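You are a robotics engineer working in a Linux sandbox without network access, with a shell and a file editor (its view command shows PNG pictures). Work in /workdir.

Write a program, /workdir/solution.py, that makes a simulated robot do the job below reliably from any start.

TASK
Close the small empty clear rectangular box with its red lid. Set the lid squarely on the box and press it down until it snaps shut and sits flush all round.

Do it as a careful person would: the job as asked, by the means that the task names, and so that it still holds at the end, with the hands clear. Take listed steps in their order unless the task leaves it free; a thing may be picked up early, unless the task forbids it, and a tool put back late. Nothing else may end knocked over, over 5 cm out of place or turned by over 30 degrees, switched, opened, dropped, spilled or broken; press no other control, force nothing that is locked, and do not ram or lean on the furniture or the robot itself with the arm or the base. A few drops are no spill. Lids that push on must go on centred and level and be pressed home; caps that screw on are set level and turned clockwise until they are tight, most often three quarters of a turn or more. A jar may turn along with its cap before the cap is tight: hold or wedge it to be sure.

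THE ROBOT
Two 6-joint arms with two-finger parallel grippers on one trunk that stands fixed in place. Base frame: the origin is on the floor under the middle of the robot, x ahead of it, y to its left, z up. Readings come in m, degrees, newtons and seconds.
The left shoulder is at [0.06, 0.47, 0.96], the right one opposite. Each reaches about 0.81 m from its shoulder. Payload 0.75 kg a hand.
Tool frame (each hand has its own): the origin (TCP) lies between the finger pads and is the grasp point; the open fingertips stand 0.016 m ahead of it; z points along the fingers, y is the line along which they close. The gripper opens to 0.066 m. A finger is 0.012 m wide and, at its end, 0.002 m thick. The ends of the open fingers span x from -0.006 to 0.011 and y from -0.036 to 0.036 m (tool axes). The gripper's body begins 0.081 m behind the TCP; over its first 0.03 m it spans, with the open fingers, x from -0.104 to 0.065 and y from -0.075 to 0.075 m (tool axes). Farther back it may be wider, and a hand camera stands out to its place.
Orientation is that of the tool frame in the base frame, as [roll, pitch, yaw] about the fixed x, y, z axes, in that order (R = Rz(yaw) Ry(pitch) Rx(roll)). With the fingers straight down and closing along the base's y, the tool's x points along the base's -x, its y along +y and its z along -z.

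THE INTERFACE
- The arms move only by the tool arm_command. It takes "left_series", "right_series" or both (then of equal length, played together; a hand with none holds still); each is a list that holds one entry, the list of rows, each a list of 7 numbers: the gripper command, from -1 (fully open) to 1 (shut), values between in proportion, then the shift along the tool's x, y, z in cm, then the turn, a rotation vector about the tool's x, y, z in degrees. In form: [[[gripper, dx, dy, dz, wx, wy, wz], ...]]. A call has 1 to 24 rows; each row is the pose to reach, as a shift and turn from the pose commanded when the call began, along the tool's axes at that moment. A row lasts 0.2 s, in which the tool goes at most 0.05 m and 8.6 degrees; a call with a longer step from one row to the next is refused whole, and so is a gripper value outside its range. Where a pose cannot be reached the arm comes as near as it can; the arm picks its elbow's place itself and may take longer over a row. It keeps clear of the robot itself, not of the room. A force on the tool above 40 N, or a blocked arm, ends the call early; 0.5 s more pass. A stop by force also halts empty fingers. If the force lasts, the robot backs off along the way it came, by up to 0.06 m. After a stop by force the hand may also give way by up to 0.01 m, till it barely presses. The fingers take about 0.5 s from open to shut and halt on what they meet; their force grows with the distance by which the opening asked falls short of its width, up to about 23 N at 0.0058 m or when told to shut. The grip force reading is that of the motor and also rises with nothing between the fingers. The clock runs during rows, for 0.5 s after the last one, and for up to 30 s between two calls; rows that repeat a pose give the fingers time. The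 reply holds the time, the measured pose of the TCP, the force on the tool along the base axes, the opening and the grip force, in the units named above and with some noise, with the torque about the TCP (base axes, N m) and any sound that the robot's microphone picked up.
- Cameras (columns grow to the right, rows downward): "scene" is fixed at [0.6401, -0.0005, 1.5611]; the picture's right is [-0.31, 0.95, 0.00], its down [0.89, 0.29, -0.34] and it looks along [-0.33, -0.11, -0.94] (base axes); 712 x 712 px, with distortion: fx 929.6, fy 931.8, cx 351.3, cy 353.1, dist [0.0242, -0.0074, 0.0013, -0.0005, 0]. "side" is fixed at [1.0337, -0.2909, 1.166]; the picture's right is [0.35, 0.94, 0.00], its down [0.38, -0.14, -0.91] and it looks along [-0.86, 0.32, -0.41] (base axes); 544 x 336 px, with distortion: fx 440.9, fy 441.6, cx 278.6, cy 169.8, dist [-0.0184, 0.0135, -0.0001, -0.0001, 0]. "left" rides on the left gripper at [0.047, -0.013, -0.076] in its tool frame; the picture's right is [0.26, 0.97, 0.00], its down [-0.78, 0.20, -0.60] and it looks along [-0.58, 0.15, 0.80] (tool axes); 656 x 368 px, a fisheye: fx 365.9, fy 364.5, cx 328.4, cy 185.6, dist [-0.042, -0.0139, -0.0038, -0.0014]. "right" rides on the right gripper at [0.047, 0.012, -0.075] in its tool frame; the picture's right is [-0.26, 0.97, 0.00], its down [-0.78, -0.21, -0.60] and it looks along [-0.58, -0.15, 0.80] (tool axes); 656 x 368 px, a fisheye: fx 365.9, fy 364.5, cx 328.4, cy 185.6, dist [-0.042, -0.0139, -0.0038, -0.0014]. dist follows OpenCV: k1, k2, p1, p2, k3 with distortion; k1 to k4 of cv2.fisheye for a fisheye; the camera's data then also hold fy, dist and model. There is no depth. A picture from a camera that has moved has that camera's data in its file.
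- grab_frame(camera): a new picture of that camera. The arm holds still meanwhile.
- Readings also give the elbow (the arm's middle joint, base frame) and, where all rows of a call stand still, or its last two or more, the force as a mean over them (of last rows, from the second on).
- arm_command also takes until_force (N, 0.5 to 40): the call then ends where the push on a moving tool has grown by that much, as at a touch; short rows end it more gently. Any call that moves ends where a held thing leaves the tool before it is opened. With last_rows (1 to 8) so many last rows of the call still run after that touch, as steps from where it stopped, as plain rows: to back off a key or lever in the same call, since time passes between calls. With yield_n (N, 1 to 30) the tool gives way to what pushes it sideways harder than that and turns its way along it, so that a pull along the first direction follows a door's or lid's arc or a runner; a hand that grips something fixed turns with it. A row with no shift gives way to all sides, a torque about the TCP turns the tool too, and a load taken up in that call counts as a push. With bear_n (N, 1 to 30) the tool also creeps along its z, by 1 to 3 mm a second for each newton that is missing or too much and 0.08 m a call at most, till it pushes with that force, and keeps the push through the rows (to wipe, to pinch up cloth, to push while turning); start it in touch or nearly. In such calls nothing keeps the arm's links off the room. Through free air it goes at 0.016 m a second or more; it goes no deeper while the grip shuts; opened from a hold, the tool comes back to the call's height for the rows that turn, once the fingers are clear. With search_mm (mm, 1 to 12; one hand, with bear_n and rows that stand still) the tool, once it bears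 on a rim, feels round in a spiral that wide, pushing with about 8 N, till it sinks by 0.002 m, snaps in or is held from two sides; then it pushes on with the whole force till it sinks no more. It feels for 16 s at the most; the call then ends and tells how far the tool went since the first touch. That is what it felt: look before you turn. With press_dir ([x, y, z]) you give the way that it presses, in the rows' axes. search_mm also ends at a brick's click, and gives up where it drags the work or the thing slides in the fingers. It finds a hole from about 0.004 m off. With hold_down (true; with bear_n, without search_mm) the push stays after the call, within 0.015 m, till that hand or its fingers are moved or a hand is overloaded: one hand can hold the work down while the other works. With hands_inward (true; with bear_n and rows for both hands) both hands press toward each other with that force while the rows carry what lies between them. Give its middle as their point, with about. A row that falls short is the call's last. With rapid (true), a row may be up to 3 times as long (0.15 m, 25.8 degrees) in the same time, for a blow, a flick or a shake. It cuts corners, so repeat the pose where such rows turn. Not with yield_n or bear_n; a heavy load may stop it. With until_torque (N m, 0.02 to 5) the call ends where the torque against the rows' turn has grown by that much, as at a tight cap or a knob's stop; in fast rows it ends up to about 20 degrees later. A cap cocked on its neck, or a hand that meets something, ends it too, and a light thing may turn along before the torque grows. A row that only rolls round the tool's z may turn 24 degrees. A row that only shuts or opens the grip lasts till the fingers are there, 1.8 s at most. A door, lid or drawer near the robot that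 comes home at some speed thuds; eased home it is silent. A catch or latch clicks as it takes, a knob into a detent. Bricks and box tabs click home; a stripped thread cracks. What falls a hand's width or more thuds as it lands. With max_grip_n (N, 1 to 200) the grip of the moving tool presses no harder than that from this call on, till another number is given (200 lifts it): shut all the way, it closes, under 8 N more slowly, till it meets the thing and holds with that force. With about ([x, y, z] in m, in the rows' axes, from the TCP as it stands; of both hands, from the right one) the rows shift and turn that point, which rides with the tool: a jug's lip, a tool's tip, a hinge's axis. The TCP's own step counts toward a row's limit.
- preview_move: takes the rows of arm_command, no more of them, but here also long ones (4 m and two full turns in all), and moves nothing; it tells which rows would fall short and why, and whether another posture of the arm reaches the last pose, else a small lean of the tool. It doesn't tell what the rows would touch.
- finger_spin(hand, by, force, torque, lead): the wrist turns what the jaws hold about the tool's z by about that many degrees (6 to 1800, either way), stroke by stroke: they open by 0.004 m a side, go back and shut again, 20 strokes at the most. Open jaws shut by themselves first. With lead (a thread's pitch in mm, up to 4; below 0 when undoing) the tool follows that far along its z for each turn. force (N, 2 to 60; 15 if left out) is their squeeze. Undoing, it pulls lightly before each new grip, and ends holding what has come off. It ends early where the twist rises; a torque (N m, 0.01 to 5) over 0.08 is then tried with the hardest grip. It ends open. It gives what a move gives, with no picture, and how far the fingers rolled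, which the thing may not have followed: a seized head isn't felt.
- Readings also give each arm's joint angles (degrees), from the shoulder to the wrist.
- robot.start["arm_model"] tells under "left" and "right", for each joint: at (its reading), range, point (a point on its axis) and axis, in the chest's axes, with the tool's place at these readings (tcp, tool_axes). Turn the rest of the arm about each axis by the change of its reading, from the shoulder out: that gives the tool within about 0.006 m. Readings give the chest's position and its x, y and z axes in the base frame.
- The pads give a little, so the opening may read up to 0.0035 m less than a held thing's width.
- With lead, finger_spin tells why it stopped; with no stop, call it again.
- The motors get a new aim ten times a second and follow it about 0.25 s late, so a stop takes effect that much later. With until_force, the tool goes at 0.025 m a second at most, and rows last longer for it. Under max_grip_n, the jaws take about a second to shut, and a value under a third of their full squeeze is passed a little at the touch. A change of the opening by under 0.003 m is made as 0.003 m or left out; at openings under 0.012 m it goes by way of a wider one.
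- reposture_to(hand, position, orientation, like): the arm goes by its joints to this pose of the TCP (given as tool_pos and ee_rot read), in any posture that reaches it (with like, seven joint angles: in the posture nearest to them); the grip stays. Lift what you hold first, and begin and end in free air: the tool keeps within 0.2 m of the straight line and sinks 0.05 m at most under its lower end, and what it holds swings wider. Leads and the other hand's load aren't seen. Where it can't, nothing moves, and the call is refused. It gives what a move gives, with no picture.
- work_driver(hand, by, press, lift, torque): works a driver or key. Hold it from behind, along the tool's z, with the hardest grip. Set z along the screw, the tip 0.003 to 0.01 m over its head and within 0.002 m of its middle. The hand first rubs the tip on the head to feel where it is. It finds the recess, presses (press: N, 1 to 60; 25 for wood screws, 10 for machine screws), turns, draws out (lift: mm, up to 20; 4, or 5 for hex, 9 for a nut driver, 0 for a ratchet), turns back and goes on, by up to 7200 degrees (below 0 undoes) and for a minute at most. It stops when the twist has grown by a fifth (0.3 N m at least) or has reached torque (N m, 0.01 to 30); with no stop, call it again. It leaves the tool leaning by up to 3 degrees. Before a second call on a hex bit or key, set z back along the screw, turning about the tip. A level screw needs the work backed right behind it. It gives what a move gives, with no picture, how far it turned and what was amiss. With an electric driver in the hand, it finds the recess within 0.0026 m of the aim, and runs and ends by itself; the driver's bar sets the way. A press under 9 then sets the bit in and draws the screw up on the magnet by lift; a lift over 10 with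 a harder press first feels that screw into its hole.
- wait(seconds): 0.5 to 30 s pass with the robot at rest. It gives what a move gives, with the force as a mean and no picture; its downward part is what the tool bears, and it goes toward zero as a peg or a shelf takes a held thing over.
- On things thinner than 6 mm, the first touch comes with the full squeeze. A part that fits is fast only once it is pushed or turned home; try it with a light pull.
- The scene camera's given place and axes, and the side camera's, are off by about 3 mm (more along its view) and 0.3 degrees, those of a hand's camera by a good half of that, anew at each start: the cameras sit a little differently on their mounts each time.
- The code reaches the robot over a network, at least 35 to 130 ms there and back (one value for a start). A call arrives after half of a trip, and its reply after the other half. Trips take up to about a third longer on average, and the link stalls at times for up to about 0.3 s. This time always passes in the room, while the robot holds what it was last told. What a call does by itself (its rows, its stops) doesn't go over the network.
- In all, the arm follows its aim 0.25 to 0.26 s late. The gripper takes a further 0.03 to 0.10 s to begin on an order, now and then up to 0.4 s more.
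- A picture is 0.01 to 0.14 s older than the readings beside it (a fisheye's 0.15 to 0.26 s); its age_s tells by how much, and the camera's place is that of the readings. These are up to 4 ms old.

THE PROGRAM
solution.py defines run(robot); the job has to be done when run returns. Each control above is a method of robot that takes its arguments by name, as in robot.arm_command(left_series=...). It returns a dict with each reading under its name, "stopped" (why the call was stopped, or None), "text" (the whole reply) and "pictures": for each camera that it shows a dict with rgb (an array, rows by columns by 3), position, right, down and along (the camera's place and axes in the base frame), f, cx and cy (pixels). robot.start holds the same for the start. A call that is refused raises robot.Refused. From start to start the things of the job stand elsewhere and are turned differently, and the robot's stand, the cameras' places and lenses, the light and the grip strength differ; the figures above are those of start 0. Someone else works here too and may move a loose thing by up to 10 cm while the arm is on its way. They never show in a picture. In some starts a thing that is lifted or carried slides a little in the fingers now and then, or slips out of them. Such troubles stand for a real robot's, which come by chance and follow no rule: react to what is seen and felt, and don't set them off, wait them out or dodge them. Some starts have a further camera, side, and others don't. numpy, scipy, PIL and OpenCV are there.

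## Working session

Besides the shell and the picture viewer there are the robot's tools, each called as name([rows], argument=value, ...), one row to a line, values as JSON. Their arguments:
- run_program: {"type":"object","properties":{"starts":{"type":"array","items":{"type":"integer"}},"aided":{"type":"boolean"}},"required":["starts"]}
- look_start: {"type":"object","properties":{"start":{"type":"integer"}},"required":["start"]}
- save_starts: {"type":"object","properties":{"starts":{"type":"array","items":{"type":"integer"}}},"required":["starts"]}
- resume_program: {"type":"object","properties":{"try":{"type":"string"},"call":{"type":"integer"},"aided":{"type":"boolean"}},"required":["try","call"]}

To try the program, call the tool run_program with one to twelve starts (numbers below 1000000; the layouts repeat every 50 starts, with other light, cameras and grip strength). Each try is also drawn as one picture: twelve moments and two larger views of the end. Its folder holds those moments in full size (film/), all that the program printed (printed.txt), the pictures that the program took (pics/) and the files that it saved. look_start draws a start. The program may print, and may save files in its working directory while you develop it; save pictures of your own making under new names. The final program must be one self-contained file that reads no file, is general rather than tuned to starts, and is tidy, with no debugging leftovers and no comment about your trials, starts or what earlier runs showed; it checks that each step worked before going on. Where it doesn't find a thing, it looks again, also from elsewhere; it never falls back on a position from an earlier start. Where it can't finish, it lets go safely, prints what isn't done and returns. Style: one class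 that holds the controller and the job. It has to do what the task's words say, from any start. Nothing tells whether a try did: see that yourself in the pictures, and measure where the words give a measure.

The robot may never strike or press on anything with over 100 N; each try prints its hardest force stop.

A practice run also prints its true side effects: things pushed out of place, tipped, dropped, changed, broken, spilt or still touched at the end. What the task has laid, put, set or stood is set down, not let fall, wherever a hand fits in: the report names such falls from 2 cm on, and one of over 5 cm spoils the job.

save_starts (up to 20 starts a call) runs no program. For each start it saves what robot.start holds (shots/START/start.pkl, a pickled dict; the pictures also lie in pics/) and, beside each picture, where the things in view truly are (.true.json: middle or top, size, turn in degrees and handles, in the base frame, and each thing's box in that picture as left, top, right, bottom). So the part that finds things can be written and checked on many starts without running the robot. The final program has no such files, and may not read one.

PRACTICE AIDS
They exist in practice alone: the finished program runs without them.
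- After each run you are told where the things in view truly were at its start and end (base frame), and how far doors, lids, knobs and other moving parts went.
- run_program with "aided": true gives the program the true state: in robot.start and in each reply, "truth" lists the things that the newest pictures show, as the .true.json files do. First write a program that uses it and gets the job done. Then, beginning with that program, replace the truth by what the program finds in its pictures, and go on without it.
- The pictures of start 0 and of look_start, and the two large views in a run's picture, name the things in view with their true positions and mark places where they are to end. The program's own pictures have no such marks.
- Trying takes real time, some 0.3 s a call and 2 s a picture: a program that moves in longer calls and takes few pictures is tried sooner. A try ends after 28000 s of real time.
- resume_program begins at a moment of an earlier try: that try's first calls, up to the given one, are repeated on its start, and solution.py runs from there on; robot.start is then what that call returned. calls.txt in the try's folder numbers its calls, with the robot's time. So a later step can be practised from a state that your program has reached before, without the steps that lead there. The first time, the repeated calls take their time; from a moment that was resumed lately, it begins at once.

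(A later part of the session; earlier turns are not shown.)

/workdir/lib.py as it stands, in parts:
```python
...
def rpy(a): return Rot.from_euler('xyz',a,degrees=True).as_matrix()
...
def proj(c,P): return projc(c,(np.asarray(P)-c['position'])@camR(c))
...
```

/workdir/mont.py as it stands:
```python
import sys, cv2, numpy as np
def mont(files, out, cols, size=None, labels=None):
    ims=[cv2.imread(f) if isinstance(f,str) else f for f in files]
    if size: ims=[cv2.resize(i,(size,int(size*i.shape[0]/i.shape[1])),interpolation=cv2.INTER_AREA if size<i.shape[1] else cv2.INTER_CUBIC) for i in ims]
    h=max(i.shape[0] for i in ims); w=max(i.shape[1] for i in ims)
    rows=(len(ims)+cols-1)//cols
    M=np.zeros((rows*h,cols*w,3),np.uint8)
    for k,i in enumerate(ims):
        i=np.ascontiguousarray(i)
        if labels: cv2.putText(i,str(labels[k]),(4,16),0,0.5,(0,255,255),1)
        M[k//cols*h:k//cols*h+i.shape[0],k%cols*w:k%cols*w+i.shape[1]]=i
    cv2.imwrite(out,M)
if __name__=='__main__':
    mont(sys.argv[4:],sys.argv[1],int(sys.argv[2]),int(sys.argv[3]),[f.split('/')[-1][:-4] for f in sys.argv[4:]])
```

run_program(starts=[0], aided=true)

```text
start 0: the program ran to its end; ended at 73 s after 122 calls; force stops 0; side effects: none; picture: runs/011_start0/film.png
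truly, at the start (base frame, m): sample box middle [0.519, -0.037, 0.75], turned -63.0 degrees; lid middle [0.601, -0.177, 0.738], turned -135.0 degrees; storage box middle [0.564, 0.416, 0.788], turned -129.0 degrees
truly, at the end (base frame, m): sample box middle [0.519, -0.037, 0.75], turned -63.0 degrees; lid middle [0.601, -0.177, 0.738], turned -135.0 degrees; storage box middle [0.564, 0.416, 0.788], turned -129.0 degrees; kitchen scale tare button middle [0.798, -0.078, 0.739], slid to -0.0 (shut 0.0, open 0.002); plastic dish middle [0.47, 0.724, 0.739], turned -135.0 degrees; burred cord lock middle [0.493, 0.72, 0.73], turned -87.0 degrees; cord lock middle [0.431, 0.75, 0.73], turned -125.0 degrees; cord lock without plunger middle [0.469, 0.741, 0.73], turned -95.0 degrees; cord lock middle [0.454, 0.755, 0.73], turned 15.0 degrees; sanding block middle [0.895, -0.116, 0.735], turned -133.0 degrees; cord lock middle [0.493, 0.756, 0.73], turned -165.0 degrees; kitchen scale middle [0.82, 0.021, 0.729], turned -45.0 degrees; rubber stamp middle [0.933, -0.191, 0.759], turned -135.0 degrees; cord lock middle [0.468, 0.781, 0.73], turned 65.0 degrees
truly, parts that move: kitchen scale tare button slides from 0 (shut) to 2 (open) mm: -0 at the start, -0 to -0 on the way, -0 at the end
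[[-175.  175.]
 [-104.   70.]
 [   2.  178.]
 [-175.  175.]
 [-105.  126.]
 [-175.  175.]] [[-175.  175.]
 [-104.   70.]
 [   2.  178.]
 [-175.  175.]
 [-105.  126.]
 [-175.  175.]]
 t 2.4 left pos [0.3324 0.4481 0.995 ] err mm [ 2.4 -1.9 -5. ] rot err [-0.8  0.6 -0.1] F [14.7, -0.8, 2.3] gap 0.066 0.1 q [4.4, -14.0, 0.0, 117.6, 0.3, 77.4, 4.0]
 t 5.7 right pos [ 0.5055 -0.2733  0.807 ] err mm [3.4949 2.6949 7.    ] rot err [ 0.4 -0.6 -0. ] F [3.8, -0.3, 6.3] gap 0.066 0.0 q [18.9, 27.5, 0.0, 108.7, 35.3, 21.3, -56.7]
  see right [ 0.6026 -0.1759  0.7286] rpy [ 0.3  0.4 45.2] 101 / 109 mad 0.09 [0.2 0.2 0.2 0.2 0.2 0.1]
0.3 0.8 every row is in reach
0.3 0.9 every row is in reach
0.26 0.8 every row is in reach
0.26 0.9 every row is in reach
0.22 0.8 every row is in reach
0.22 0.9 every row is in reach
0.18 0.8 right hand would fall short: row 1 (row 1: the arm would meet the robot's body; short by 0.016 m and 2.0 degrees; no clear posture reaches the last pose from here)
0.18 0.9 every row is in reach
0.14 0.8 right hand would fall short: row 1 (row 1: the arm would meet the robot's body; short by 0.068 m and 9.0 degrees; no clear posture reaches the last pose from here)
0.14 0.9 every row is in reach
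```

```bash
cd /workdir; cat > t7.py <<'E'
from ctl import *
rec,L,Q,K=pickle.load(open('runs/011_start0/rec.pkl','rb'))
L=rec[0][5]; Q=rec[0][6]
for j,a,qc,q,(p,R),lp,lR in rec:
    D=Q@lR.T; pt=L+D@(p-lp); Rt=D@R
    qt=K.ik(pt,Rt,q)[0]
    print(j,f'{a:5.2f}','cmd-q',np.round(qc-q,2),'true-q',np.round(qt-q,2),'dp',np.round((pt-p)*1e3,1))
E
python3 t7.py
```

```text
0  0.60 cmd-q [-0.01  0.48  0.52 -0.21 -0.29 -0.02] true-q [0. 0. 0. 0. 0. 0.] dp [ 0.  0. -0.]
0  1.20 cmd-q [-0.14  0.42  0.37 -0.33 -0.03  0.11] true-q [ 0.   -0.04 -0.04 -0.09  0.14  0.16] dp [-0.1  0.2  0.4]
0  0.90 cmd-q [-0.32  0.42  0.28 -0.74 -0.08  0.61] true-q [-0.02 -0.03 -0.07 -0.09  0.18  0.13] dp [-0.   0.1  0.4]
0  0.60 cmd-q [-0.32  0.38  0.08 -1.07 -0.07  1.06] true-q [ 0.04 -0.04 -0.01 -0.15  0.01  0.2 ] dp [-0.   0.2  0.3]
0  0.30 cmd-q [-0.35  0.37  0.07 -0.7  -0.01  0.7 ] true-q [ 0.01 -0.01 -0.02 -0.15  0.07  0.14] dp [-0.2  0.   0. ]
0  0.00 cmd-q [-0.14  0.39  0.04 -1.33 -0.17  1.21] true-q [ 0.03 -0.04 -0.05 -0.3   0.13  0.33] dp [-0.1  0.1  0.3]
0 -0.60 cmd-q [-0.2   0.35  0.1  -0.79 -0.26  0.64] true-q [-0.01  0.   -0.1  -0.08  0.11  0.06] dp [0.3 0.2 0.3]
0 -0.30 cmd-q [ 0.    0.35  0.03 -0.97 -0.26  0.57] true-q [-0.04 -0.01 -0.07 -0.09  0.16  0.08] dp [ 0.1 -0.1  0.2]
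0  0.00 cmd-q [ 0.05  0.34 -0.09 -1.32 -0.03  0.97] true-q [-0.01 -0.01 -0.11  0.07  0.22 -0.02] dp [0.1 0.4 0.5]
1  1.50 cmd-q [ 0.01  0.71 -0.12 -0.75 -0.38  0.55] true-q [-0.03 -0.05 -0.04 -0.21  0.16  0.18] dp [-0.  -0.2  0.4]
1  3.00 cmd-q [-0.03  0.78 -0.04 -0.82 -0.4   0.56] true-q [ 0.01 -0.12 -0.17 -0.84  0.44  0.87] dp [-0.2 -0.   1.1]
1  2.25 cmd-q [-0.04  0.02 -0.01 -0.17 -0.62 -0.15] true-q [-0.08 -0.08 -0.13 -0.74  0.37  0.75] dp [ 0.  -0.8  0.6]
1  1.50 cmd-q [-0.14 -0.7  -0.02 -0.08 -0.41 -0.24] true-q [ 0.05 -0.12 -0.08 -0.91  0.3   0.92] dp [-0.4 -0.1  0.7]
1  0.75 cmd-q [-0.12 -1.48  0.07 -0.36 -0.48  0.21] true-q [ 0.   -0.1  -0.12 -0.8   0.36  0.82] dp [-0.2 -0.2  0.8]
1  0.00 cmd-q [-0.09 -1.64  0.1  -0.51 -0.5   0.44] true-q [ 0.04 -0.06 -0.04 -0.51  0.14  0.53] dp [-0.2  0.   0.4]
1 -1.50 cmd-q [ 0.05 -1.8   0.19 -1.15 -0.67  0.96] true-q [-0.01 -0.01 -0.14 -0.45  0.25  0.49] dp [ 0.  -0.   0.3]
1 -0.75 cmd-q [ 0.01 -1.01  0.25 -1.01 -0.55  0.68] true-q [ 0.04 -0.07 -0.01 -0.34  0.11  0.38] dp [-0.3  0.1  0.4]
1  0.00 cmd-q [-0.   -0.24  0.26 -1.18 -0.51  1.01] true-q [-0.02 -0.03 -0.09 -0.39  0.23  0.44] dp [-0.1 -0.1  0.3]
2  1.05 cmd-q [ 0.03 -0.21  0.73 -1.01 -0.61  0.9 ] true-q [ 0.02 -0.01 -0.1  -0.26  0.16  0.24] dp [0.  0.3 0.3]
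2  2.10 cmd-q [ 0.08 -0.25  0.69 -1.31 -0.59  1.37] true-q [ 0.01 -0.06 -0.04 -0.41  0.15  0.41] dp [-0.2 -0.1  0.4]
2  1.57 cmd-q [ 0.08 -0.25  0.17 -1.04 -0.43  0.93] true-q [ 0.   -0.09 -0.02 -0.36  0.17  0.39] dp [-0.3 -0.1  0.5]
2  1.05 cmd-q [ 0.08 -0.24 -0.22 -1.43 -0.34  1.35] true-q [-0.03 -0.06 -0.06 -0.39  0.24  0.44] dp [-0.2 -0.2  0.4]
2  0.52 cmd-q [ 0.12 -0.24 -0.05 -1.17 -0.61  1.18] true-q [ 0.01 -0.04 -0.06 -0.33  0.17  0.36] dp [-0.2  0.   0.3]
2  0.00 cmd-q [ 0.05 -0.23 -0.02 -0.52 -0.62  0.58] true-q [ 0.01 -0.06 -0.05 -0.29  0.21  0.39] dp [-0.3  0.1  0.5]
2 -1.05 cmd-q [ 0.05 -0.27  0.   -0.32 -0.55  0.17] true-q [ 0.04 -0.01 -0.01 -0.34  0.05  0.44] dp [-0.3 -0.  -0.1]
2 -0.52 cmd-q [ 0.06 -0.29  0.58 -0.34 -0.63  0.28] true-q [ 0.08 -0.05  0.01 -0.27 -0.01  0.34] dp [-0.2  0.3  0.2]
2  0.00 cmd-q [ 0.09 -0.28  0.82 -0.38 -0.57  0.5 ] true-q [ 0.03 -0.05 -0.   -0.23  0.06  0.26] dp [-0.2  0.1  0.3]
3  1.05 cmd-q [ 0.07 -0.19  0.34 -1.06 -0.5   0.78] true-q [ 0.02 -0.02 -0.06 -0.3   0.16  0.37] dp [-0.2  0.1  0.2]
3  2.10 cmd-q [ 0.12 -0.19  0.32 -0.6  -0.58  0.76] true-q [ 0.03 -0.05 -0.07 -0.46  0.17  0.54] dp [-0.2  0.   0.4]
3  1.57 cmd-q [ 0.12 -0.21  0.36 -1.09 -0.59  0.72] true-q [ 0.04 -0.04 -0.06 -0.41  0.12  0.49] dp [-0.1  0.1  0.3]
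3  1.05 cmd-q [ 0.1  -0.25  0.43 -0.12 -0.75 -0.09] true-q [-0.   -0.04 -0.09 -0.41  0.2   0.46] dp [-0.  -0.1  0.4]
3  0.52 cmd-q [ 0.11 -0.29  0.45 -1.3  -0.74  1.14] true-q [-0.01 -0.04 -0.06 -0.33  0.2   0.38] dp [-0.2 -0.1  0.3]
3  0.00 cmd-q [ 0.07 -0.26  0.43 -0.11 -0.7  -0.22] true-q [ 0.01 -0.03 -0.06 -0.54  0.12  0.73] dp [-0.  -0.3  0.2]
3 -1.05 cmd-q [ 0.07 -0.26  0.47 -0.51 -0.78 -0.04] true-q [ 0.03 -0.03 -0.04 -0.25  0.09  0.27] dp [-0.1  0.1  0.2]
3 -0.52 cmd-q [ 0.05 -0.24  0.41 -0.1  -0.6   0.05] true-q [ 0.02 -0.03 -0.03 -0.19  0.1   0.19] dp [-0.2  0.1  0.2]
3  0.00 cmd-q [ 0.04 -0.25  0.41 -0.62 -0.61  0.5 ] true-q [-0.02 -0.   -0.13 -0.24  0.24  0.25] dp [0.1 0.  0.3]
4  1.05 cmd-q [-0.   -0.26  0.43 -0.57 -0.5   0.4 ] true-q [-0.   -0.08  0.   -0.3   0.14  0.34] dp [-0.3 -0.2  0.4]
4  2.10 cmd-q [ 0.08 -0.25  0.39 -1.01 -0.42  1.04] true-q [ 0.02 -0.04 -0.03 -0.37  0.14  0.44] dp [-0.3 -0.1  0.2]
4  1.57 cmd-q [ 0.04 -0.25  0.34 -0.94 -0.64  0.88] true-q [ 0.   -0.02 -0.13 -0.48  0.24  0.53] dp [-0.  -0.   0.3]
4  1.05 cmd-q [ 0.05 -0.25  0.38 -0.79 -1.11  0.56] true-q [-0.01  0.01 -0.11 -0.29  0.21  0.36] dp [-0.  -0.   0.1]
4  0.52 cmd-q [ 0.07 -0.24  0.3  -0.96 -0.68  0.86] true-q [ 0.06 -0.06 -0.01 -0.41  0.05  0.47] dp [-0.2  0.1  0.3]
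4  0.00 cmd-q [ 0.04 -0.27  0.4  -0.81 -0.49  0.77] true-q [-0.01 -0.02 -0.04 -0.75  0.23  0.7 ] dp [-0.6 -0.6 -0.2]
4 -1.05 cmd-q [ 0.02 -0.22  0.22 -1.18 -0.39  1.03] true-q [ 0.02 -0.03 -0.02 -0.13  0.07  0.11] dp [-0.1  0.1  0.2]
4 -0.52 cmd-q [ 0.03 -0.23  0.25 -0.9   0.06  0.77] true-q [ 0.02 -0.02 -0.02 -0.07  0.04  0.08] dp [-0.   0.2  0.2]
4  0.00 cmd-q [ 0.02 -0.24  0.22 -0.92  0.08  0.7 ] true-q [-0.03 -0.   -0.13 -0.26  0.21  0.29] dp [ 0.2 -0.   0.4]
5  1.05 cmd-q [ 0.05 -0.24  0.21 -1.08 -0.53  0.88] true-q [ 0.06 -0.1  -0.02 -0.6   0.1   0.6 ] dp [-0.3 -0.   0.5]
5  2.10 cmd-q [ 0.02 -0.23  0.17 -1.12 -0.47  1.15] true-q [ 0.04 -0.05 -0.   -0.24  0.08  0.26] dp [-0.3  0.1  0.2]
5  1.57 cmd-q [ 0.02 -0.19  0.13 -1.79 -0.29  1.43] true-q [ 0.02 -0.04 -0.06 -0.43  0.13  0.46] dp [-0.1  0.   0.3]
5  1.05 cmd-q [ 0.06 -0.28  0.21 -0.56 -0.52  0.22] true-q [ 0.01 -0.   -0.13 -0.33  0.18  0.42] dp [0.2 0.1 0.4]
5  0.52 cmd-q [ 0.07 -0.25  0.13 -1.48 -0.44  1.38] true-q [ 0.06 -0.02 -0.03 -0.38  0.06  0.43] dp [-0.2  0.2  0.1]
5  0.00 cmd-q [-0.03 -0.24  0.16 -0.58 -0.18  0.18] true-q [ 0.02 -0.01 -0.1  -0.43  0.14  0.44] dp [0.  0.  0.2]
5 -1.05 cmd-q [-0.01 -0.23  0.14 -0.63 -0.2  -0.01] true-q [ 0.04 -0.02 -0.07 -0.29  0.16  0.35] dp [-0.2  0.3  0.3]
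5 -0.52 cmd-q [-0.05 -0.24  0.15  0.27 -0.44 -0.27] true-q [-0.01  0.02 -0.08 -0.2   0.1   0.17] dp [ 0.2 -0.   0.1]
5  0.00 cmd-q [-0.03 -0.24  0.2  -0.84 -0.43  0.86] true-q [-0.01 -0.05 -0.07 -0.31  0.19  0.34] dp [-0.  -0.1  0.4]
```

```bash
cd /workdir; cat > t8.py <<'E'
from vis import *; from mont import mont
ims=[]
for h in ('right','left'):
  for s in range(30):
    d=pickle.load(open(f'shots/{s}/start.pkl','rb')); c=d['pictures'][h]
    for k in ('position','right','down','along','dist'): c[k]=np.array(c[k],float)
    p,R=np.array(d[h+'_tool_pos']),rpy(d[h+'_ee_rot'])
    tips=np.array([[x,y,0.015] for y in (-0.033,0.033) for x in (-0.002,0.008)])
    uv=proj(c,tips@R.T+p)
    if s<8: print(h,s,np.round(R.T@(c['position']-p)*1e3,1),np.round(R.T@c['along'],3),c['rgb'].shape,round(c['f'],1),np.round(uv.ravel()))
    if s<12:
      for g in (0,2):
        m=uv[g:g+2].mean(0).round().astype(int); k=4
        im=cv2.resize(np.ascontiguousarray(c['rgb'][m[1]-38:m[1]+38,m[0]-38:m[0]+38,::-1]),None,fx=k,fy=k,interpolation=cv2.INTER_CUBIC)
        im=(255*(im/255.)**0.6).astype(np.uint8)
        for u in uv[g:g+2]: cv2.circle(im,tuple(((u-m+38.5)*k).astype(int).tolist()),2,(0,255,0),-1)
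        ims.append(im)
mont(ims[:36],'v/a.png',6)
E
python3 t8.py
```

```text
right 0 [ 46.9  12.2 -75.9] [-0.576 -0.154  0.803] (368, 656, 3) 365.9 [227. 163. 214. 136. 444. 113. 440.  81.]
right 1 [ 47.1  12.3 -75.8] [-0.576 -0.152  0.803] (368, 656, 3) 365.9 [226. 164. 213. 137. 444. 115. 440.  83.]
right 2 [ 47.2  12.8 -75.9] [-0.578 -0.154  0.801] (368, 656, 3) 365.9 [225. 163. 212. 136. 442. 114. 438.  82.]
right 3 [ 47.1  12.8 -75.8] [-0.577 -0.153  0.803] (368, 656, 3) 365.9 [225. 164. 212. 137. 442. 114. 438.  82.]
right 4 [ 47.7  12.8 -76. ] [-0.576 -0.152  0.803] (368, 656, 3) 365.9 [225. 165. 212. 138. 442. 116. 438.  84.]
right 5 [ 47.8  12.2 -75.8] [-0.576 -0.153  0.803] (368, 656, 3) 365.9 [227. 165. 214. 138. 444. 117. 441.  85.]
right 6 [ 46.9  12.6 -75.9] [-0.575 -0.153  0.804] (368, 656, 3) 365.9 [225. 164. 212. 136. 443. 114. 439.  82.]
right 7 [ 47.   12.7 -76. ] [-0.577 -0.152  0.803] (368, 656, 3) 365.9 [225. 164. 212. 136. 442. 114. 437.  82.]
left 0 [ 48.2 -12.6 -76.1] [-0.577  0.151  0.802] (368, 656, 3) 365.9 [215. 117. 218.  85. 431. 166. 443. 139.]
left 1 [ 47.7 -13.2 -75.7] [-0.576  0.152  0.803] (368, 656, 3) 365.9 [216. 117. 220.  85. 433. 166. 446. 139.]
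left 2 [ 46.7 -11.  -75.7] [-0.578  0.152  0.802] (368, 656, 3) 365.9 [209. 112. 213.  80. 428. 161. 441. 134.]
left 3 [ 45.7 -12.8 -76. ] [-0.577  0.152  0.802] (368, 656, 3) 365.9 [216. 110. 220.  77. 434. 160. 447. 132.]
left 4 [ 47.  -10.9 -75.7] [-0.577  0.154  0.802] (368, 656, 3) 365.9 [208. 113. 212.  81. 427. 162. 440. 135.]
left 5 [ 48.  -11.4 -76. ] [-0.576  0.153  0.803] (368, 656, 3) 365.9 [210. 116. 214.  85. 427. 165. 440. 138.]
left 6 [ 46.4 -13.5 -75.7] [-0.576  0.153  0.803] (368, 656, 3) 365.9 [217. 113. 221.  81. 435. 163. 448. 136.]
left 7 [ 45.6 -12.6 -75.7] [-0.576  0.153  0.803] (368, 656, 3) 365.9 [214. 110. 219.  78. 433. 160. 446. 132.]
```

View /workdir/v/a.png

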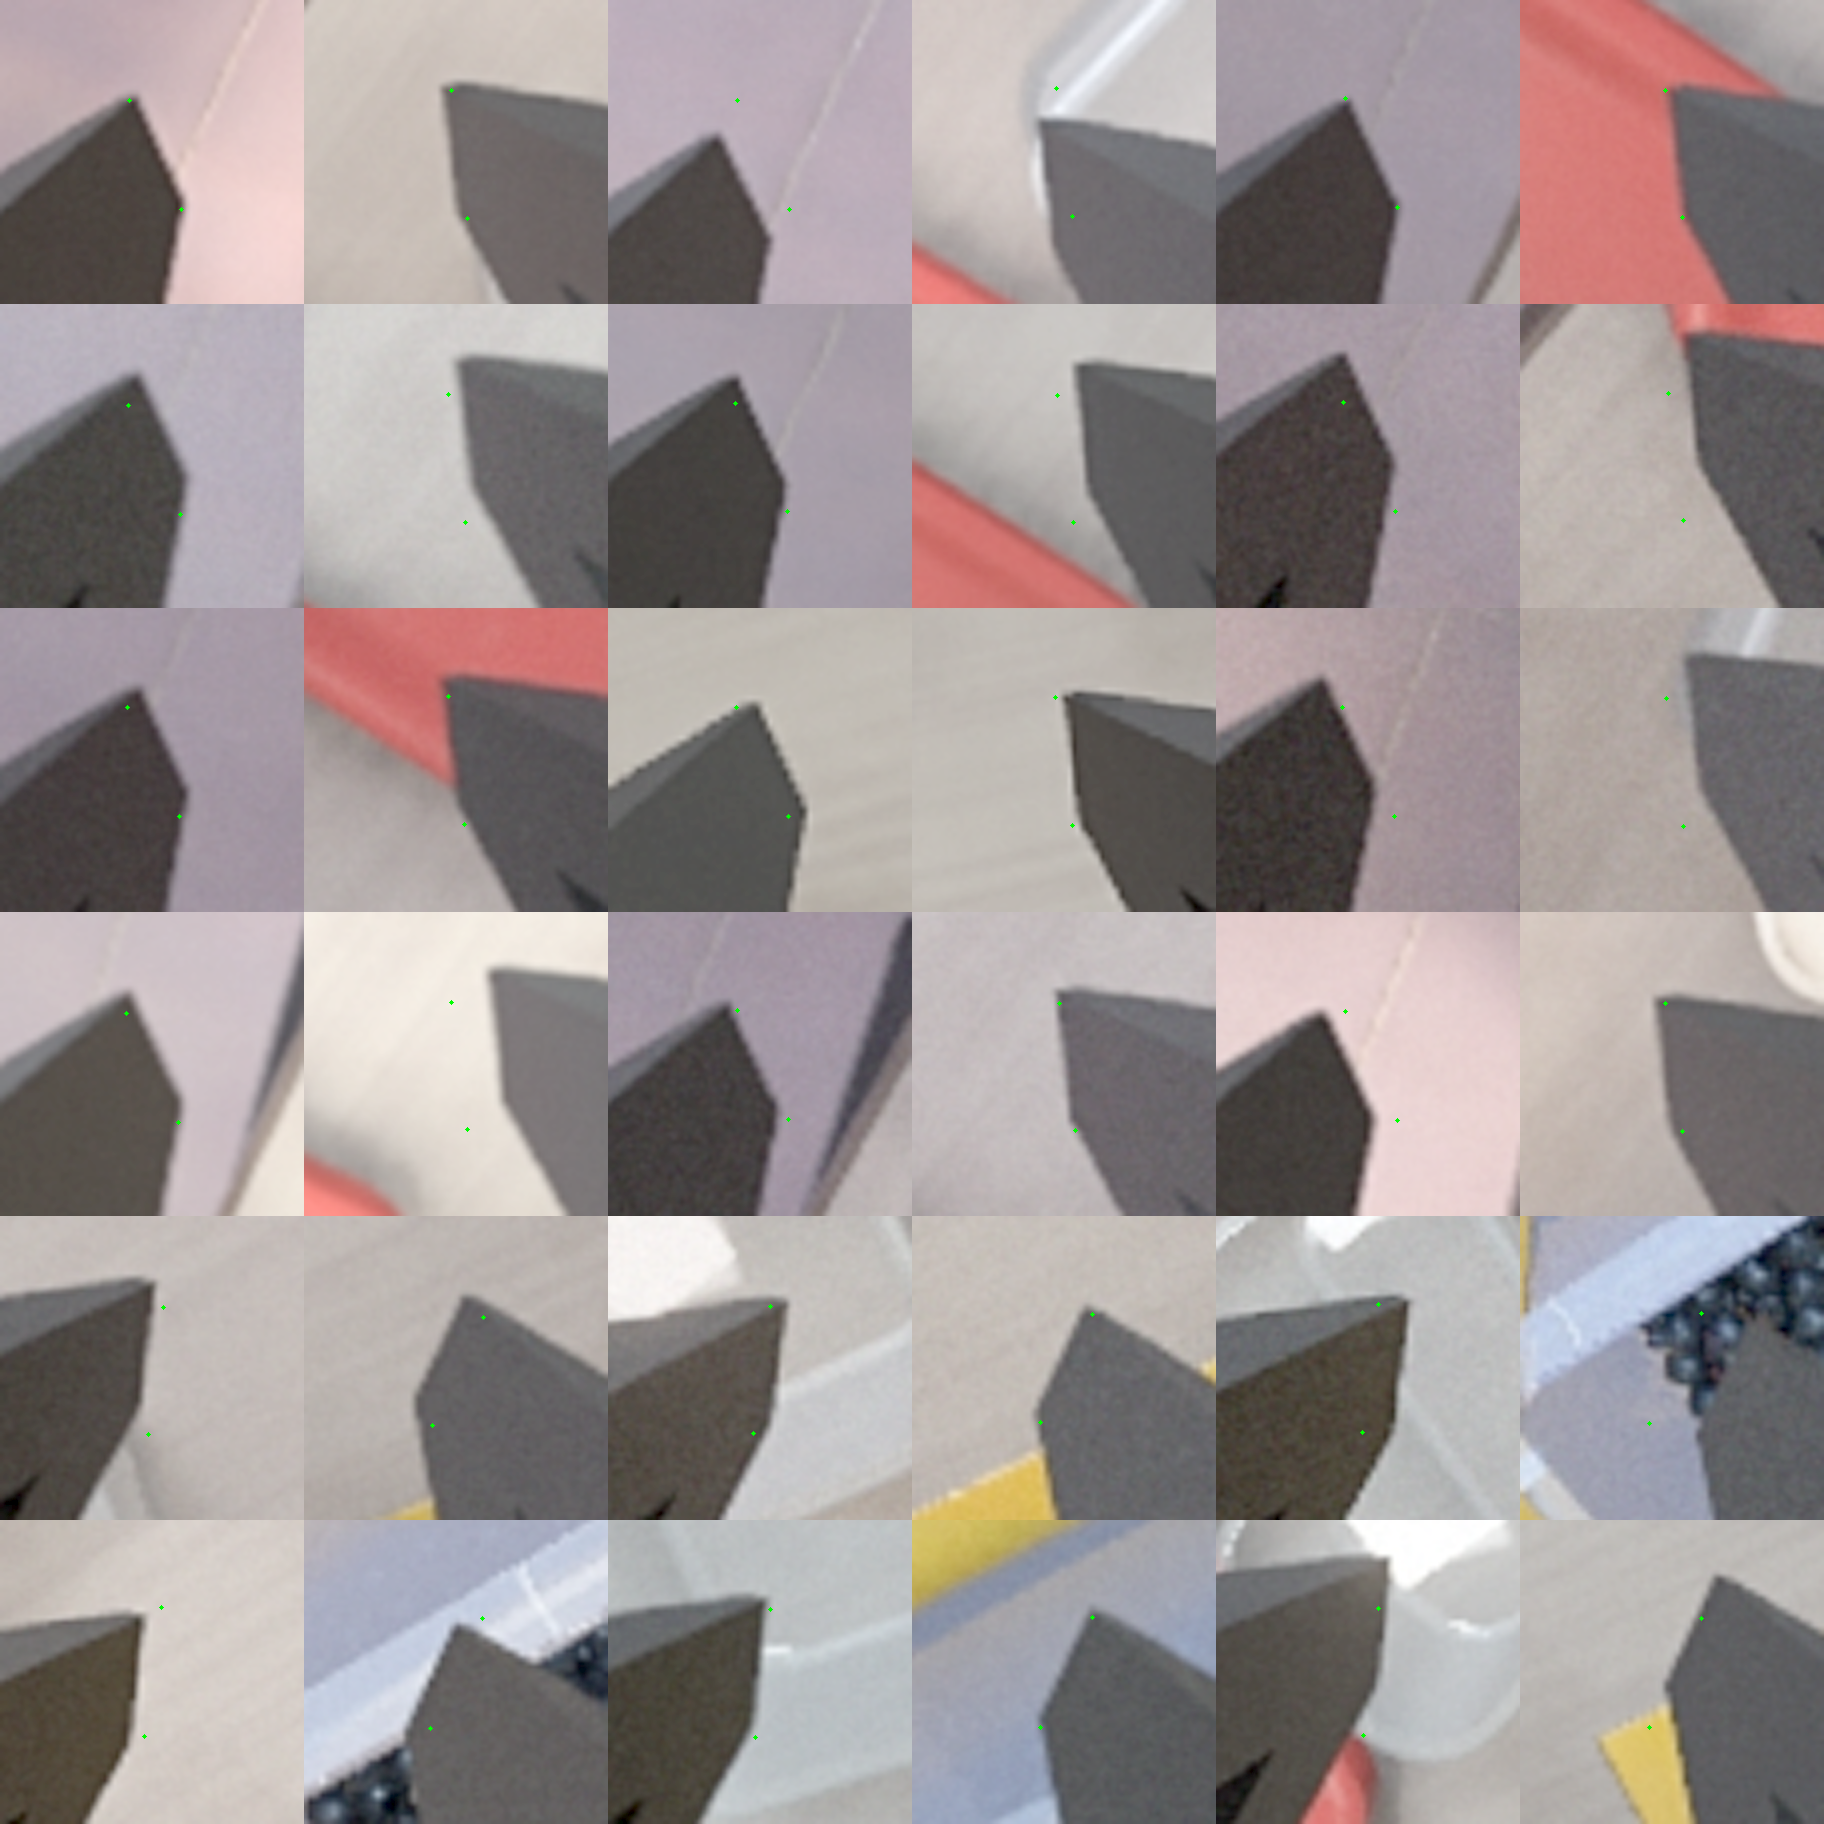

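```bash
cd /workdir; cat > eye.py <<'E'
import cv2
import numpy as np
from scipy.spatial import ConvexHull
from scipy.spatial.transform import Rotation
from numpy.linalg import inv, norm
from types import SimpleNamespace
np.set_printoptions(precision=4,suppress=True,linewidth=170)

def pose(shift=(0, 0, 0), turn=(0, 0, 0)):
    T = np.eye(4)
    T[:3, :3] = cv2.Rodrigues(np.radians(np.array(turn, float)))[0]
    T[:3, 3] = shift
    return T
def apply(T, points):
    return np.asarray(points) @ T[:3, :3].T + T[:3, 3]
def unit(v):
    return v / norm(v, axis=-1, keepdims=True)
def between(A, B):
    turn = Rotation.from_matrix(B[:3, :3] @ A[:3, :3].T).as_rotvec(degrees=True)
    return np.r_[1000 * (B[:3, 3] - A[:3, 3]), turn]
def moved(T, step):
    M = pose(turn=step[3:]) @ T
    M[:3, 3] = T[:3, 3] + np.asarray(step[:3]) / 1000
    return M
def ring(length, width, radius, z, step):
    a, b, arc = length / 2 - radius, width / 2 - radius, radius * np.pi / 2
    count = round((a + b + arc) / step)
    s = (np.arange(count) + 0.5) * (a + b + arc) / count
    angle = np.clip((s - b) / radius, 0, np.pi / 2)
    out = np.c_[np.cos(angle), np.sin(angle), 0 * s]
    points = np.c_[a - np.maximum(s - b - arc, 0), np.minimum(s, b), z + 0 * s] + radius * out
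    return [np.vstack([q, q[::-1] * [-1, 1, 1], q * [-1, -1, 1], q[::-1] * [1, -1, 1]]) for q in (points, out)]
def mkview(pic):
    T = np.eye(4)
    T[:3, :3] = Rotation.from_matrix(np.array([pic['right'], pic['down'], pic['along']]).T).as_matrix()
    T[:3, 3] = pic['position']
    rgb = cv2.GaussianBlur(np.asarray(pic['rgb'], np.float32), (0, 0), 0.6)
    r, g, b = cv2.split(rgb)
    return SimpleNamespace(pose=T, rgb=rgb, red=(r - g) / (r + g + 25), blue=np.log(b + 20), light=np.log(rgb.max(2) + 20),
        focal=np.array([pic['f'], pic.get('fy', pic['f'])]), centre=np.array([pic['cx'], pic['cy']]),
        dist=np.array(pic['dist'], float), fisheye=pic['model'] == 'fisheye')
def project(view, points):
    x, y, z = np.moveaxis(apply(inv(view.pose), points), -1, 0)
    d = view.dist
    if view.fisheye:
        r = np.hypot(x, y) + 1e-12
        t = np.arctan2(r, z)
        k = t * np.polyval([*d[::-1], 1], t * t) / r
        u, v = x * k, y * k
    else:
        x, y = x / z, y / z
        r = x * x + y * y
        k = np.polyval([d[4], d[1], d[0], 1], r) + 2 * (d[2] * y + d[3] * x)
        u, v = x * k + d[3] * r, y * k + d[2] * r
    return np.stack([u, v], -1) * view.focal + view.centre
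def sample(image, uv):
    return cv2.remap(image, uv.astype(np.float32), None, cv2.INTER_LINEAR, borderMode=cv2.BORDER_REPLICATE)
def inside(view, uv, margin=4):
    return np.all((uv > margin) & (uv < np.array(view.red.shape[::-1]) - 1 - margin), axis=-1)
def peak(score, s):
    k = np.clip(score.argmax(1), 1, len(s) - 2); rows = np.arange(len(k))
    a, b, c = (score[rows, k + i] for i in (-1, 0, 1))
    return s[k] + np.clip(0.5 * (c - a) / np.maximum(2 * b - a - c, 1e-6), -1, 1) * (s[1] - s[0]), b
def fit(view, T, outline, find, reaches, slack, dbg=None):
    start, prior = T, np.diag(1 / np.array(slack, float) ** 2)
    for reach in reaches:
        points, normals = outline(inv(T) @ view.pose[:, 3])[:2]
        points, normals = apply(T, points), normals @ T[:3, :3].T
        uv = project(view, points)
        across = project(view, points + normals / 1000) - uv
        scale = norm(across, axis=1)
        across /= scale[:, None]
        offset, found = find(view, uv, across, scale, reach)
        found &= inside(view, uv + across * offset[:, None])
        J = np.c_[normals, np.radians(1000 * np.cross(points - T[:3, 3], normals))] * scale[:, None]
        step, spread = np.zeros(6), max(0.4, reach / 5)
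        for wide in (4, 2, 1, 1):
            weight = found / (spread ** 2 + ((offset - J @ step) / wide) ** 2) / 1.5
            information = J.T @ (J * weight[:, None])
            step = np.linalg.solve(information + prior, J.T @ (weight * offset) + prior @ between(T, start))
        T = moved(T, step)
    res = offset - J @ step
    if dbg is not None: dbg.update(uv=uv + across * (J @ step)[:, None], e=uv + across * offset[:, None], ok=found, r=res, pts=points, scale=scale)
    return SimpleNamespace(pose=T, information=information, share=np.mean(found & (abs(res) < 1)))

FG=dict(xf=-0.002,xr=0.008,z=0.015,y=0.033,t=0.002,sf=0.222,sr=0.222,k=0.3)
def finger_outline(eye, F=FG):
    points, normals = [], []
    t = np.linspace(0.15, 0.85, 8)[:, None]
    for side in (1, -1):
        front, rear = np.array([F['xf'], side * F['y'], F['z']]), np.array([F['xr'], side * F['y'], F['z']])
        outer = rear + [0, side * F['t'], 0]
        middle = (front + outer) / 2 - [0, 0, 0.01]
        for a, b in ((front, front - [0.02 * F['sf'], 0, 0.02]), (front, rear), (outer, outer + [0.02 * F['sr'], side * 0.02 * F['k'], -0.02])):
            n = unit(np.cross(b - a, a - eye[:3]))
            points.append(a + t * (b - a)); normals += [n * np.sign(n @ (a - middle))] * len(t)
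    return np.vstack(points), np.array(normals)
def find_dark(view, uv, across, scale, reach):
    s = np.arange(-reach, reach + 0.1, 0.5)
    at = lambda d: sample(view.rgb.max(2), uv[:, None] + across[:, None] * (s + d)[:, None])
    inner = at(-1.5)
    score = (at(1.5) - inner) / (inner.min(1, keepdims=True) + 20) * np.minimum(1, (inner.min(1, keepdims=True)+40)/(at(-4)+1))
    offset, best = peak(score, s)
    return offset, best > 0.25

BX=dict(L=0.157,W=0.085,r=0.0235,z=0.0585,b=2.5)
def rim_outline(eye, B=BX):
    points, out = ring(B['L'], B['W'], B['r'], B['z'], 0.003)
    return points, unit(np.cross(np.cross([0, 0, 1], out), points - eye[:3]))
def find_bead(view, uv, across, scale, reach, half=None):
    s = np.arange(-reach, reach + 0.1, 0.5)
    half = (BX['b'] if half is None else half) * scale[:, None]
    along = across[:, ::-1] * [1, -1] * scale[:, None]
    def at(d):
        pts = uv[:, None] + across[:, None] * (s + d)[..., None]
        return sum(sample(view.blue, pts + k * along[:, None]) for k in (-1, 0, 1)) / 3
    d = np.maximum(1, 0.3 * half)
    a, b = at(half - d) - at(half + d), at(d - half) - at(-half - d)
    score = np.sqrt(np.maximum(a, 0) * np.maximum(b, 0))
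    offset, best = peak(score, s)
    return offset, best > 0.02
def overlay(view, dbg, k=2):
    im=cv2.resize(np.clip(view.rgb[:,:,::-1],0,255).astype(np.uint8),None,fx=k,fy=k,interpolation=cv2.INTER_CUBIC)
    for u,e,o,r in zip(dbg['uv'],dbg['e'],dbg['ok'],dbg['r']):
        cv2.circle(im,tuple(np.round((u+.5)*k-.5).astype(int).tolist()),1,((0,255,0) if abs(r)<1 else (0,200,255)) if o else (255,0,0),-1)
    return im
def readpose(rep,h):
    T=np.eye(4); T[:3,:3]=Rotation.from_euler('xyz',rep[h+'_ee_rot'],degrees=True).as_matrix(); T[:3,3]=rep[h+'_tool_pos']; return T
E
cat > t9.py <<'E'
from eye import *; import pickle
from mont import mont
from scipy.optimize import least_squares
D=[]
for h in ('right','left'):
  for s in range(30):
    d=pickle.load(open(f'shots/{s}/start.pkl','rb')); v=mkview(d['pictures'][h]); v.pose=inv(readpose(d,h))@v.pose; D.append((h,s,v))
for it in range(5):
    X=[];Rs=[];S=[]
    for h,s,v in D:
        g={}; f=fit(v,np.eye(4),finger_outline,find_dark,(22,12,6,3,3),(3,3,3,.3,.3,.3),g)
        X.append(between(np.eye(4),f.pose)); Rs.append(np.where(g['ok'],g['r']/g['scale'],np.nan)); S.append(f.share); v.T=f.pose; v.g=g
    X=np.array(X); R=np.nanmedian(np.array(Rs),0); S=np.array(S); good=S>0.6*S.max()
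    print('share',np.round(np.percentile(S,[0,10,50]),2),'mean',X[good].mean(0).round(2),'sd',X[good].std(0).round(2)); print(np.round(R.reshape(6,8)[:,[0,3,7]].ravel(),2))
    keys=['xr','t','sf','sr','k']
    def res(x):
        F=dict(FG); F.update(zip(keys,x)); out=[]
        for (h,s,v),gd in zip(D,good):
            if not gd: continue
            e=inv(v.T)@v.pose[:,3]; p0,n0=finger_outline(e); p1,_=finger_outline(e,F)
            r=(v.g['r']/v.g['scale']-1000*np.sum((p1-p0)*n0,1))*v.g['ok']
            J=n0*v.g['ok'][:,None]; w=abs(r)<1; out.append(r-J@np.linalg.lstsq(J[w],r[w],rcond=None)[0])
        return np.concatenate(out)
    x=least_squares(res,[FG[k] for k in keys],loss='cauchy',f_scale=0.2,x_scale=[1e-3,1e-3,.05,.05,.05]).x
    FG.update(zip(keys,x)); m=X[good].mean(0)/1000
    FG['xf']+=m[0]; FG['xr']+=m[0]; FG['z']+=m[2]
    print({k:round(float(a),4) for k,a in FG.items()})
print(np.round(S,2)); print(X[:30].mean(0),X[30:].mean(0))
mont([overlay(v,v.g,2)[80:520,280:1050] for h,s,v in [D[i] for i in np.argsort(S)[[0,1,2,3,30,40]]]],'v/a.png',2)
E
python3 t9.py
```

```text
share [0.52 0.64 0.9 ] mean [ 0.77 -0.13  0.63  0.   -0.11 -0.01] sd [1.63 1.25 1.86 0.12 0.03 0.16]
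[-0.01 -0.18 -0.51  0.1   0.05  0.03 -0.12 -0.05  0.05 -0.02 -0.11 -0.29  0.06  0.06  0.04 -0.16 -0.05  0.04]
{'xf': -0.0012, 'xr': 0.0088, 'z': 0.0156, 'y': 0.033, 't': 0.0011, 'sf': 0.1932, 'sr': 0.2168, 'k': 0.3622}
share [0.52 0.7  0.96] mean [-0.01 -0.15  0.23  0.03 -0.03 -0.02] sd [1.57 1.27 1.88 0.24 0.03 0.15]
[ 0.04 -0.09 -0.32  0.06  0.02  0.   -0.03 -0.01  0.01  0.03 -0.01 -0.15  0.04  0.02  0.   -0.06  0.01  0.02]
{'xf': -0.0012, 'xr': 0.0089, 'z': 0.0159, 'y': 0.033, 't': 0.0007, 'sf': 0.1854, 'sr': 0.2242, 'k': 0.3504}
share [0.54 0.7  0.96] mean [-0.09 -0.15  0.05  0.03  0.   -0.01] sd [1.63 1.29 2.06 0.26 0.03 0.17]
[ 0.04 -0.06 -0.27  0.06  0.02  0.   -0.01 -0.   -0.01  0.03 -0.01 -0.12  0.03  0.02  0.   -0.05  0.02  0.01]
{'xf': -0.0013, 'xr': 0.0089, 'z': 0.0159, 'y': 0.033, 't': 0.0005, 'sf': 0.1836, 'sr': 0.2314, 'k': 0.3272}
share [0.54 0.7  0.98] mean [-0.   -0.15  0.    0.03  0.   -0.01] sd [1.63 1.29 2.06 0.27 0.04 0.18]
[ 0.03 -0.04 -0.26  0.06  0.02 -0.   -0.01  0.01 -0.01  0.03 -0.01 -0.11  0.03  0.02 -0.   -0.04  0.01  0.  ]
{'xf': -0.0013, 'xr': 0.0089, 'z': 0.0159, 'y': 0.033, 't': 0.0002, 'sf': 0.1824, 'sr': 0.2341, 'k': 0.3194}
share [0.54 0.72 0.98] mean [ 0.03 -0.16  0.07  0.04  0.   -0.03] sd [1.61 1.28 2.1  0.28 0.04 0.21]
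[ 0.03 -0.04 -0.23  0.05  0.02 -0.01  0.    0.01 -0.01  0.02 -0.01 -0.09  0.02  0.02  0.   -0.05  0.01 -0.  ]
{'xf': -0.0013, 'xr': 0.009, 'z': 0.016, 'y': 0.033, 't': -0.0001, 'sf': 0.1817, 'sr': 0.2347, 'k': 0.3187}
[0.98 0.98 0.98 1.   1.   1.   0.98 1.   1.   1.   0.98 0.98 0.98 0.98 0.98 1.   0.98 0.94 0.94 0.98 0.94 0.98 1.   0.98 1.   0.96 1.   0.98 0.96 1.   0.98 0.96 0.65
 0.73 0.98 1.   0.98 1.   1.   0.6  0.6  1.   0.98 0.98 0.98 0.94 0.98 0.56 0.54 0.98 0.96 0.98 0.98 0.98 0.98 0.98 0.96 0.98 0.62 0.94]
[ 0.3339  0.2279 -0.3909  0.2847  0.0063 -0.1519] [-0.5297 -0.6609  0.77   -0.2111 -0.0024  0.0765]
```

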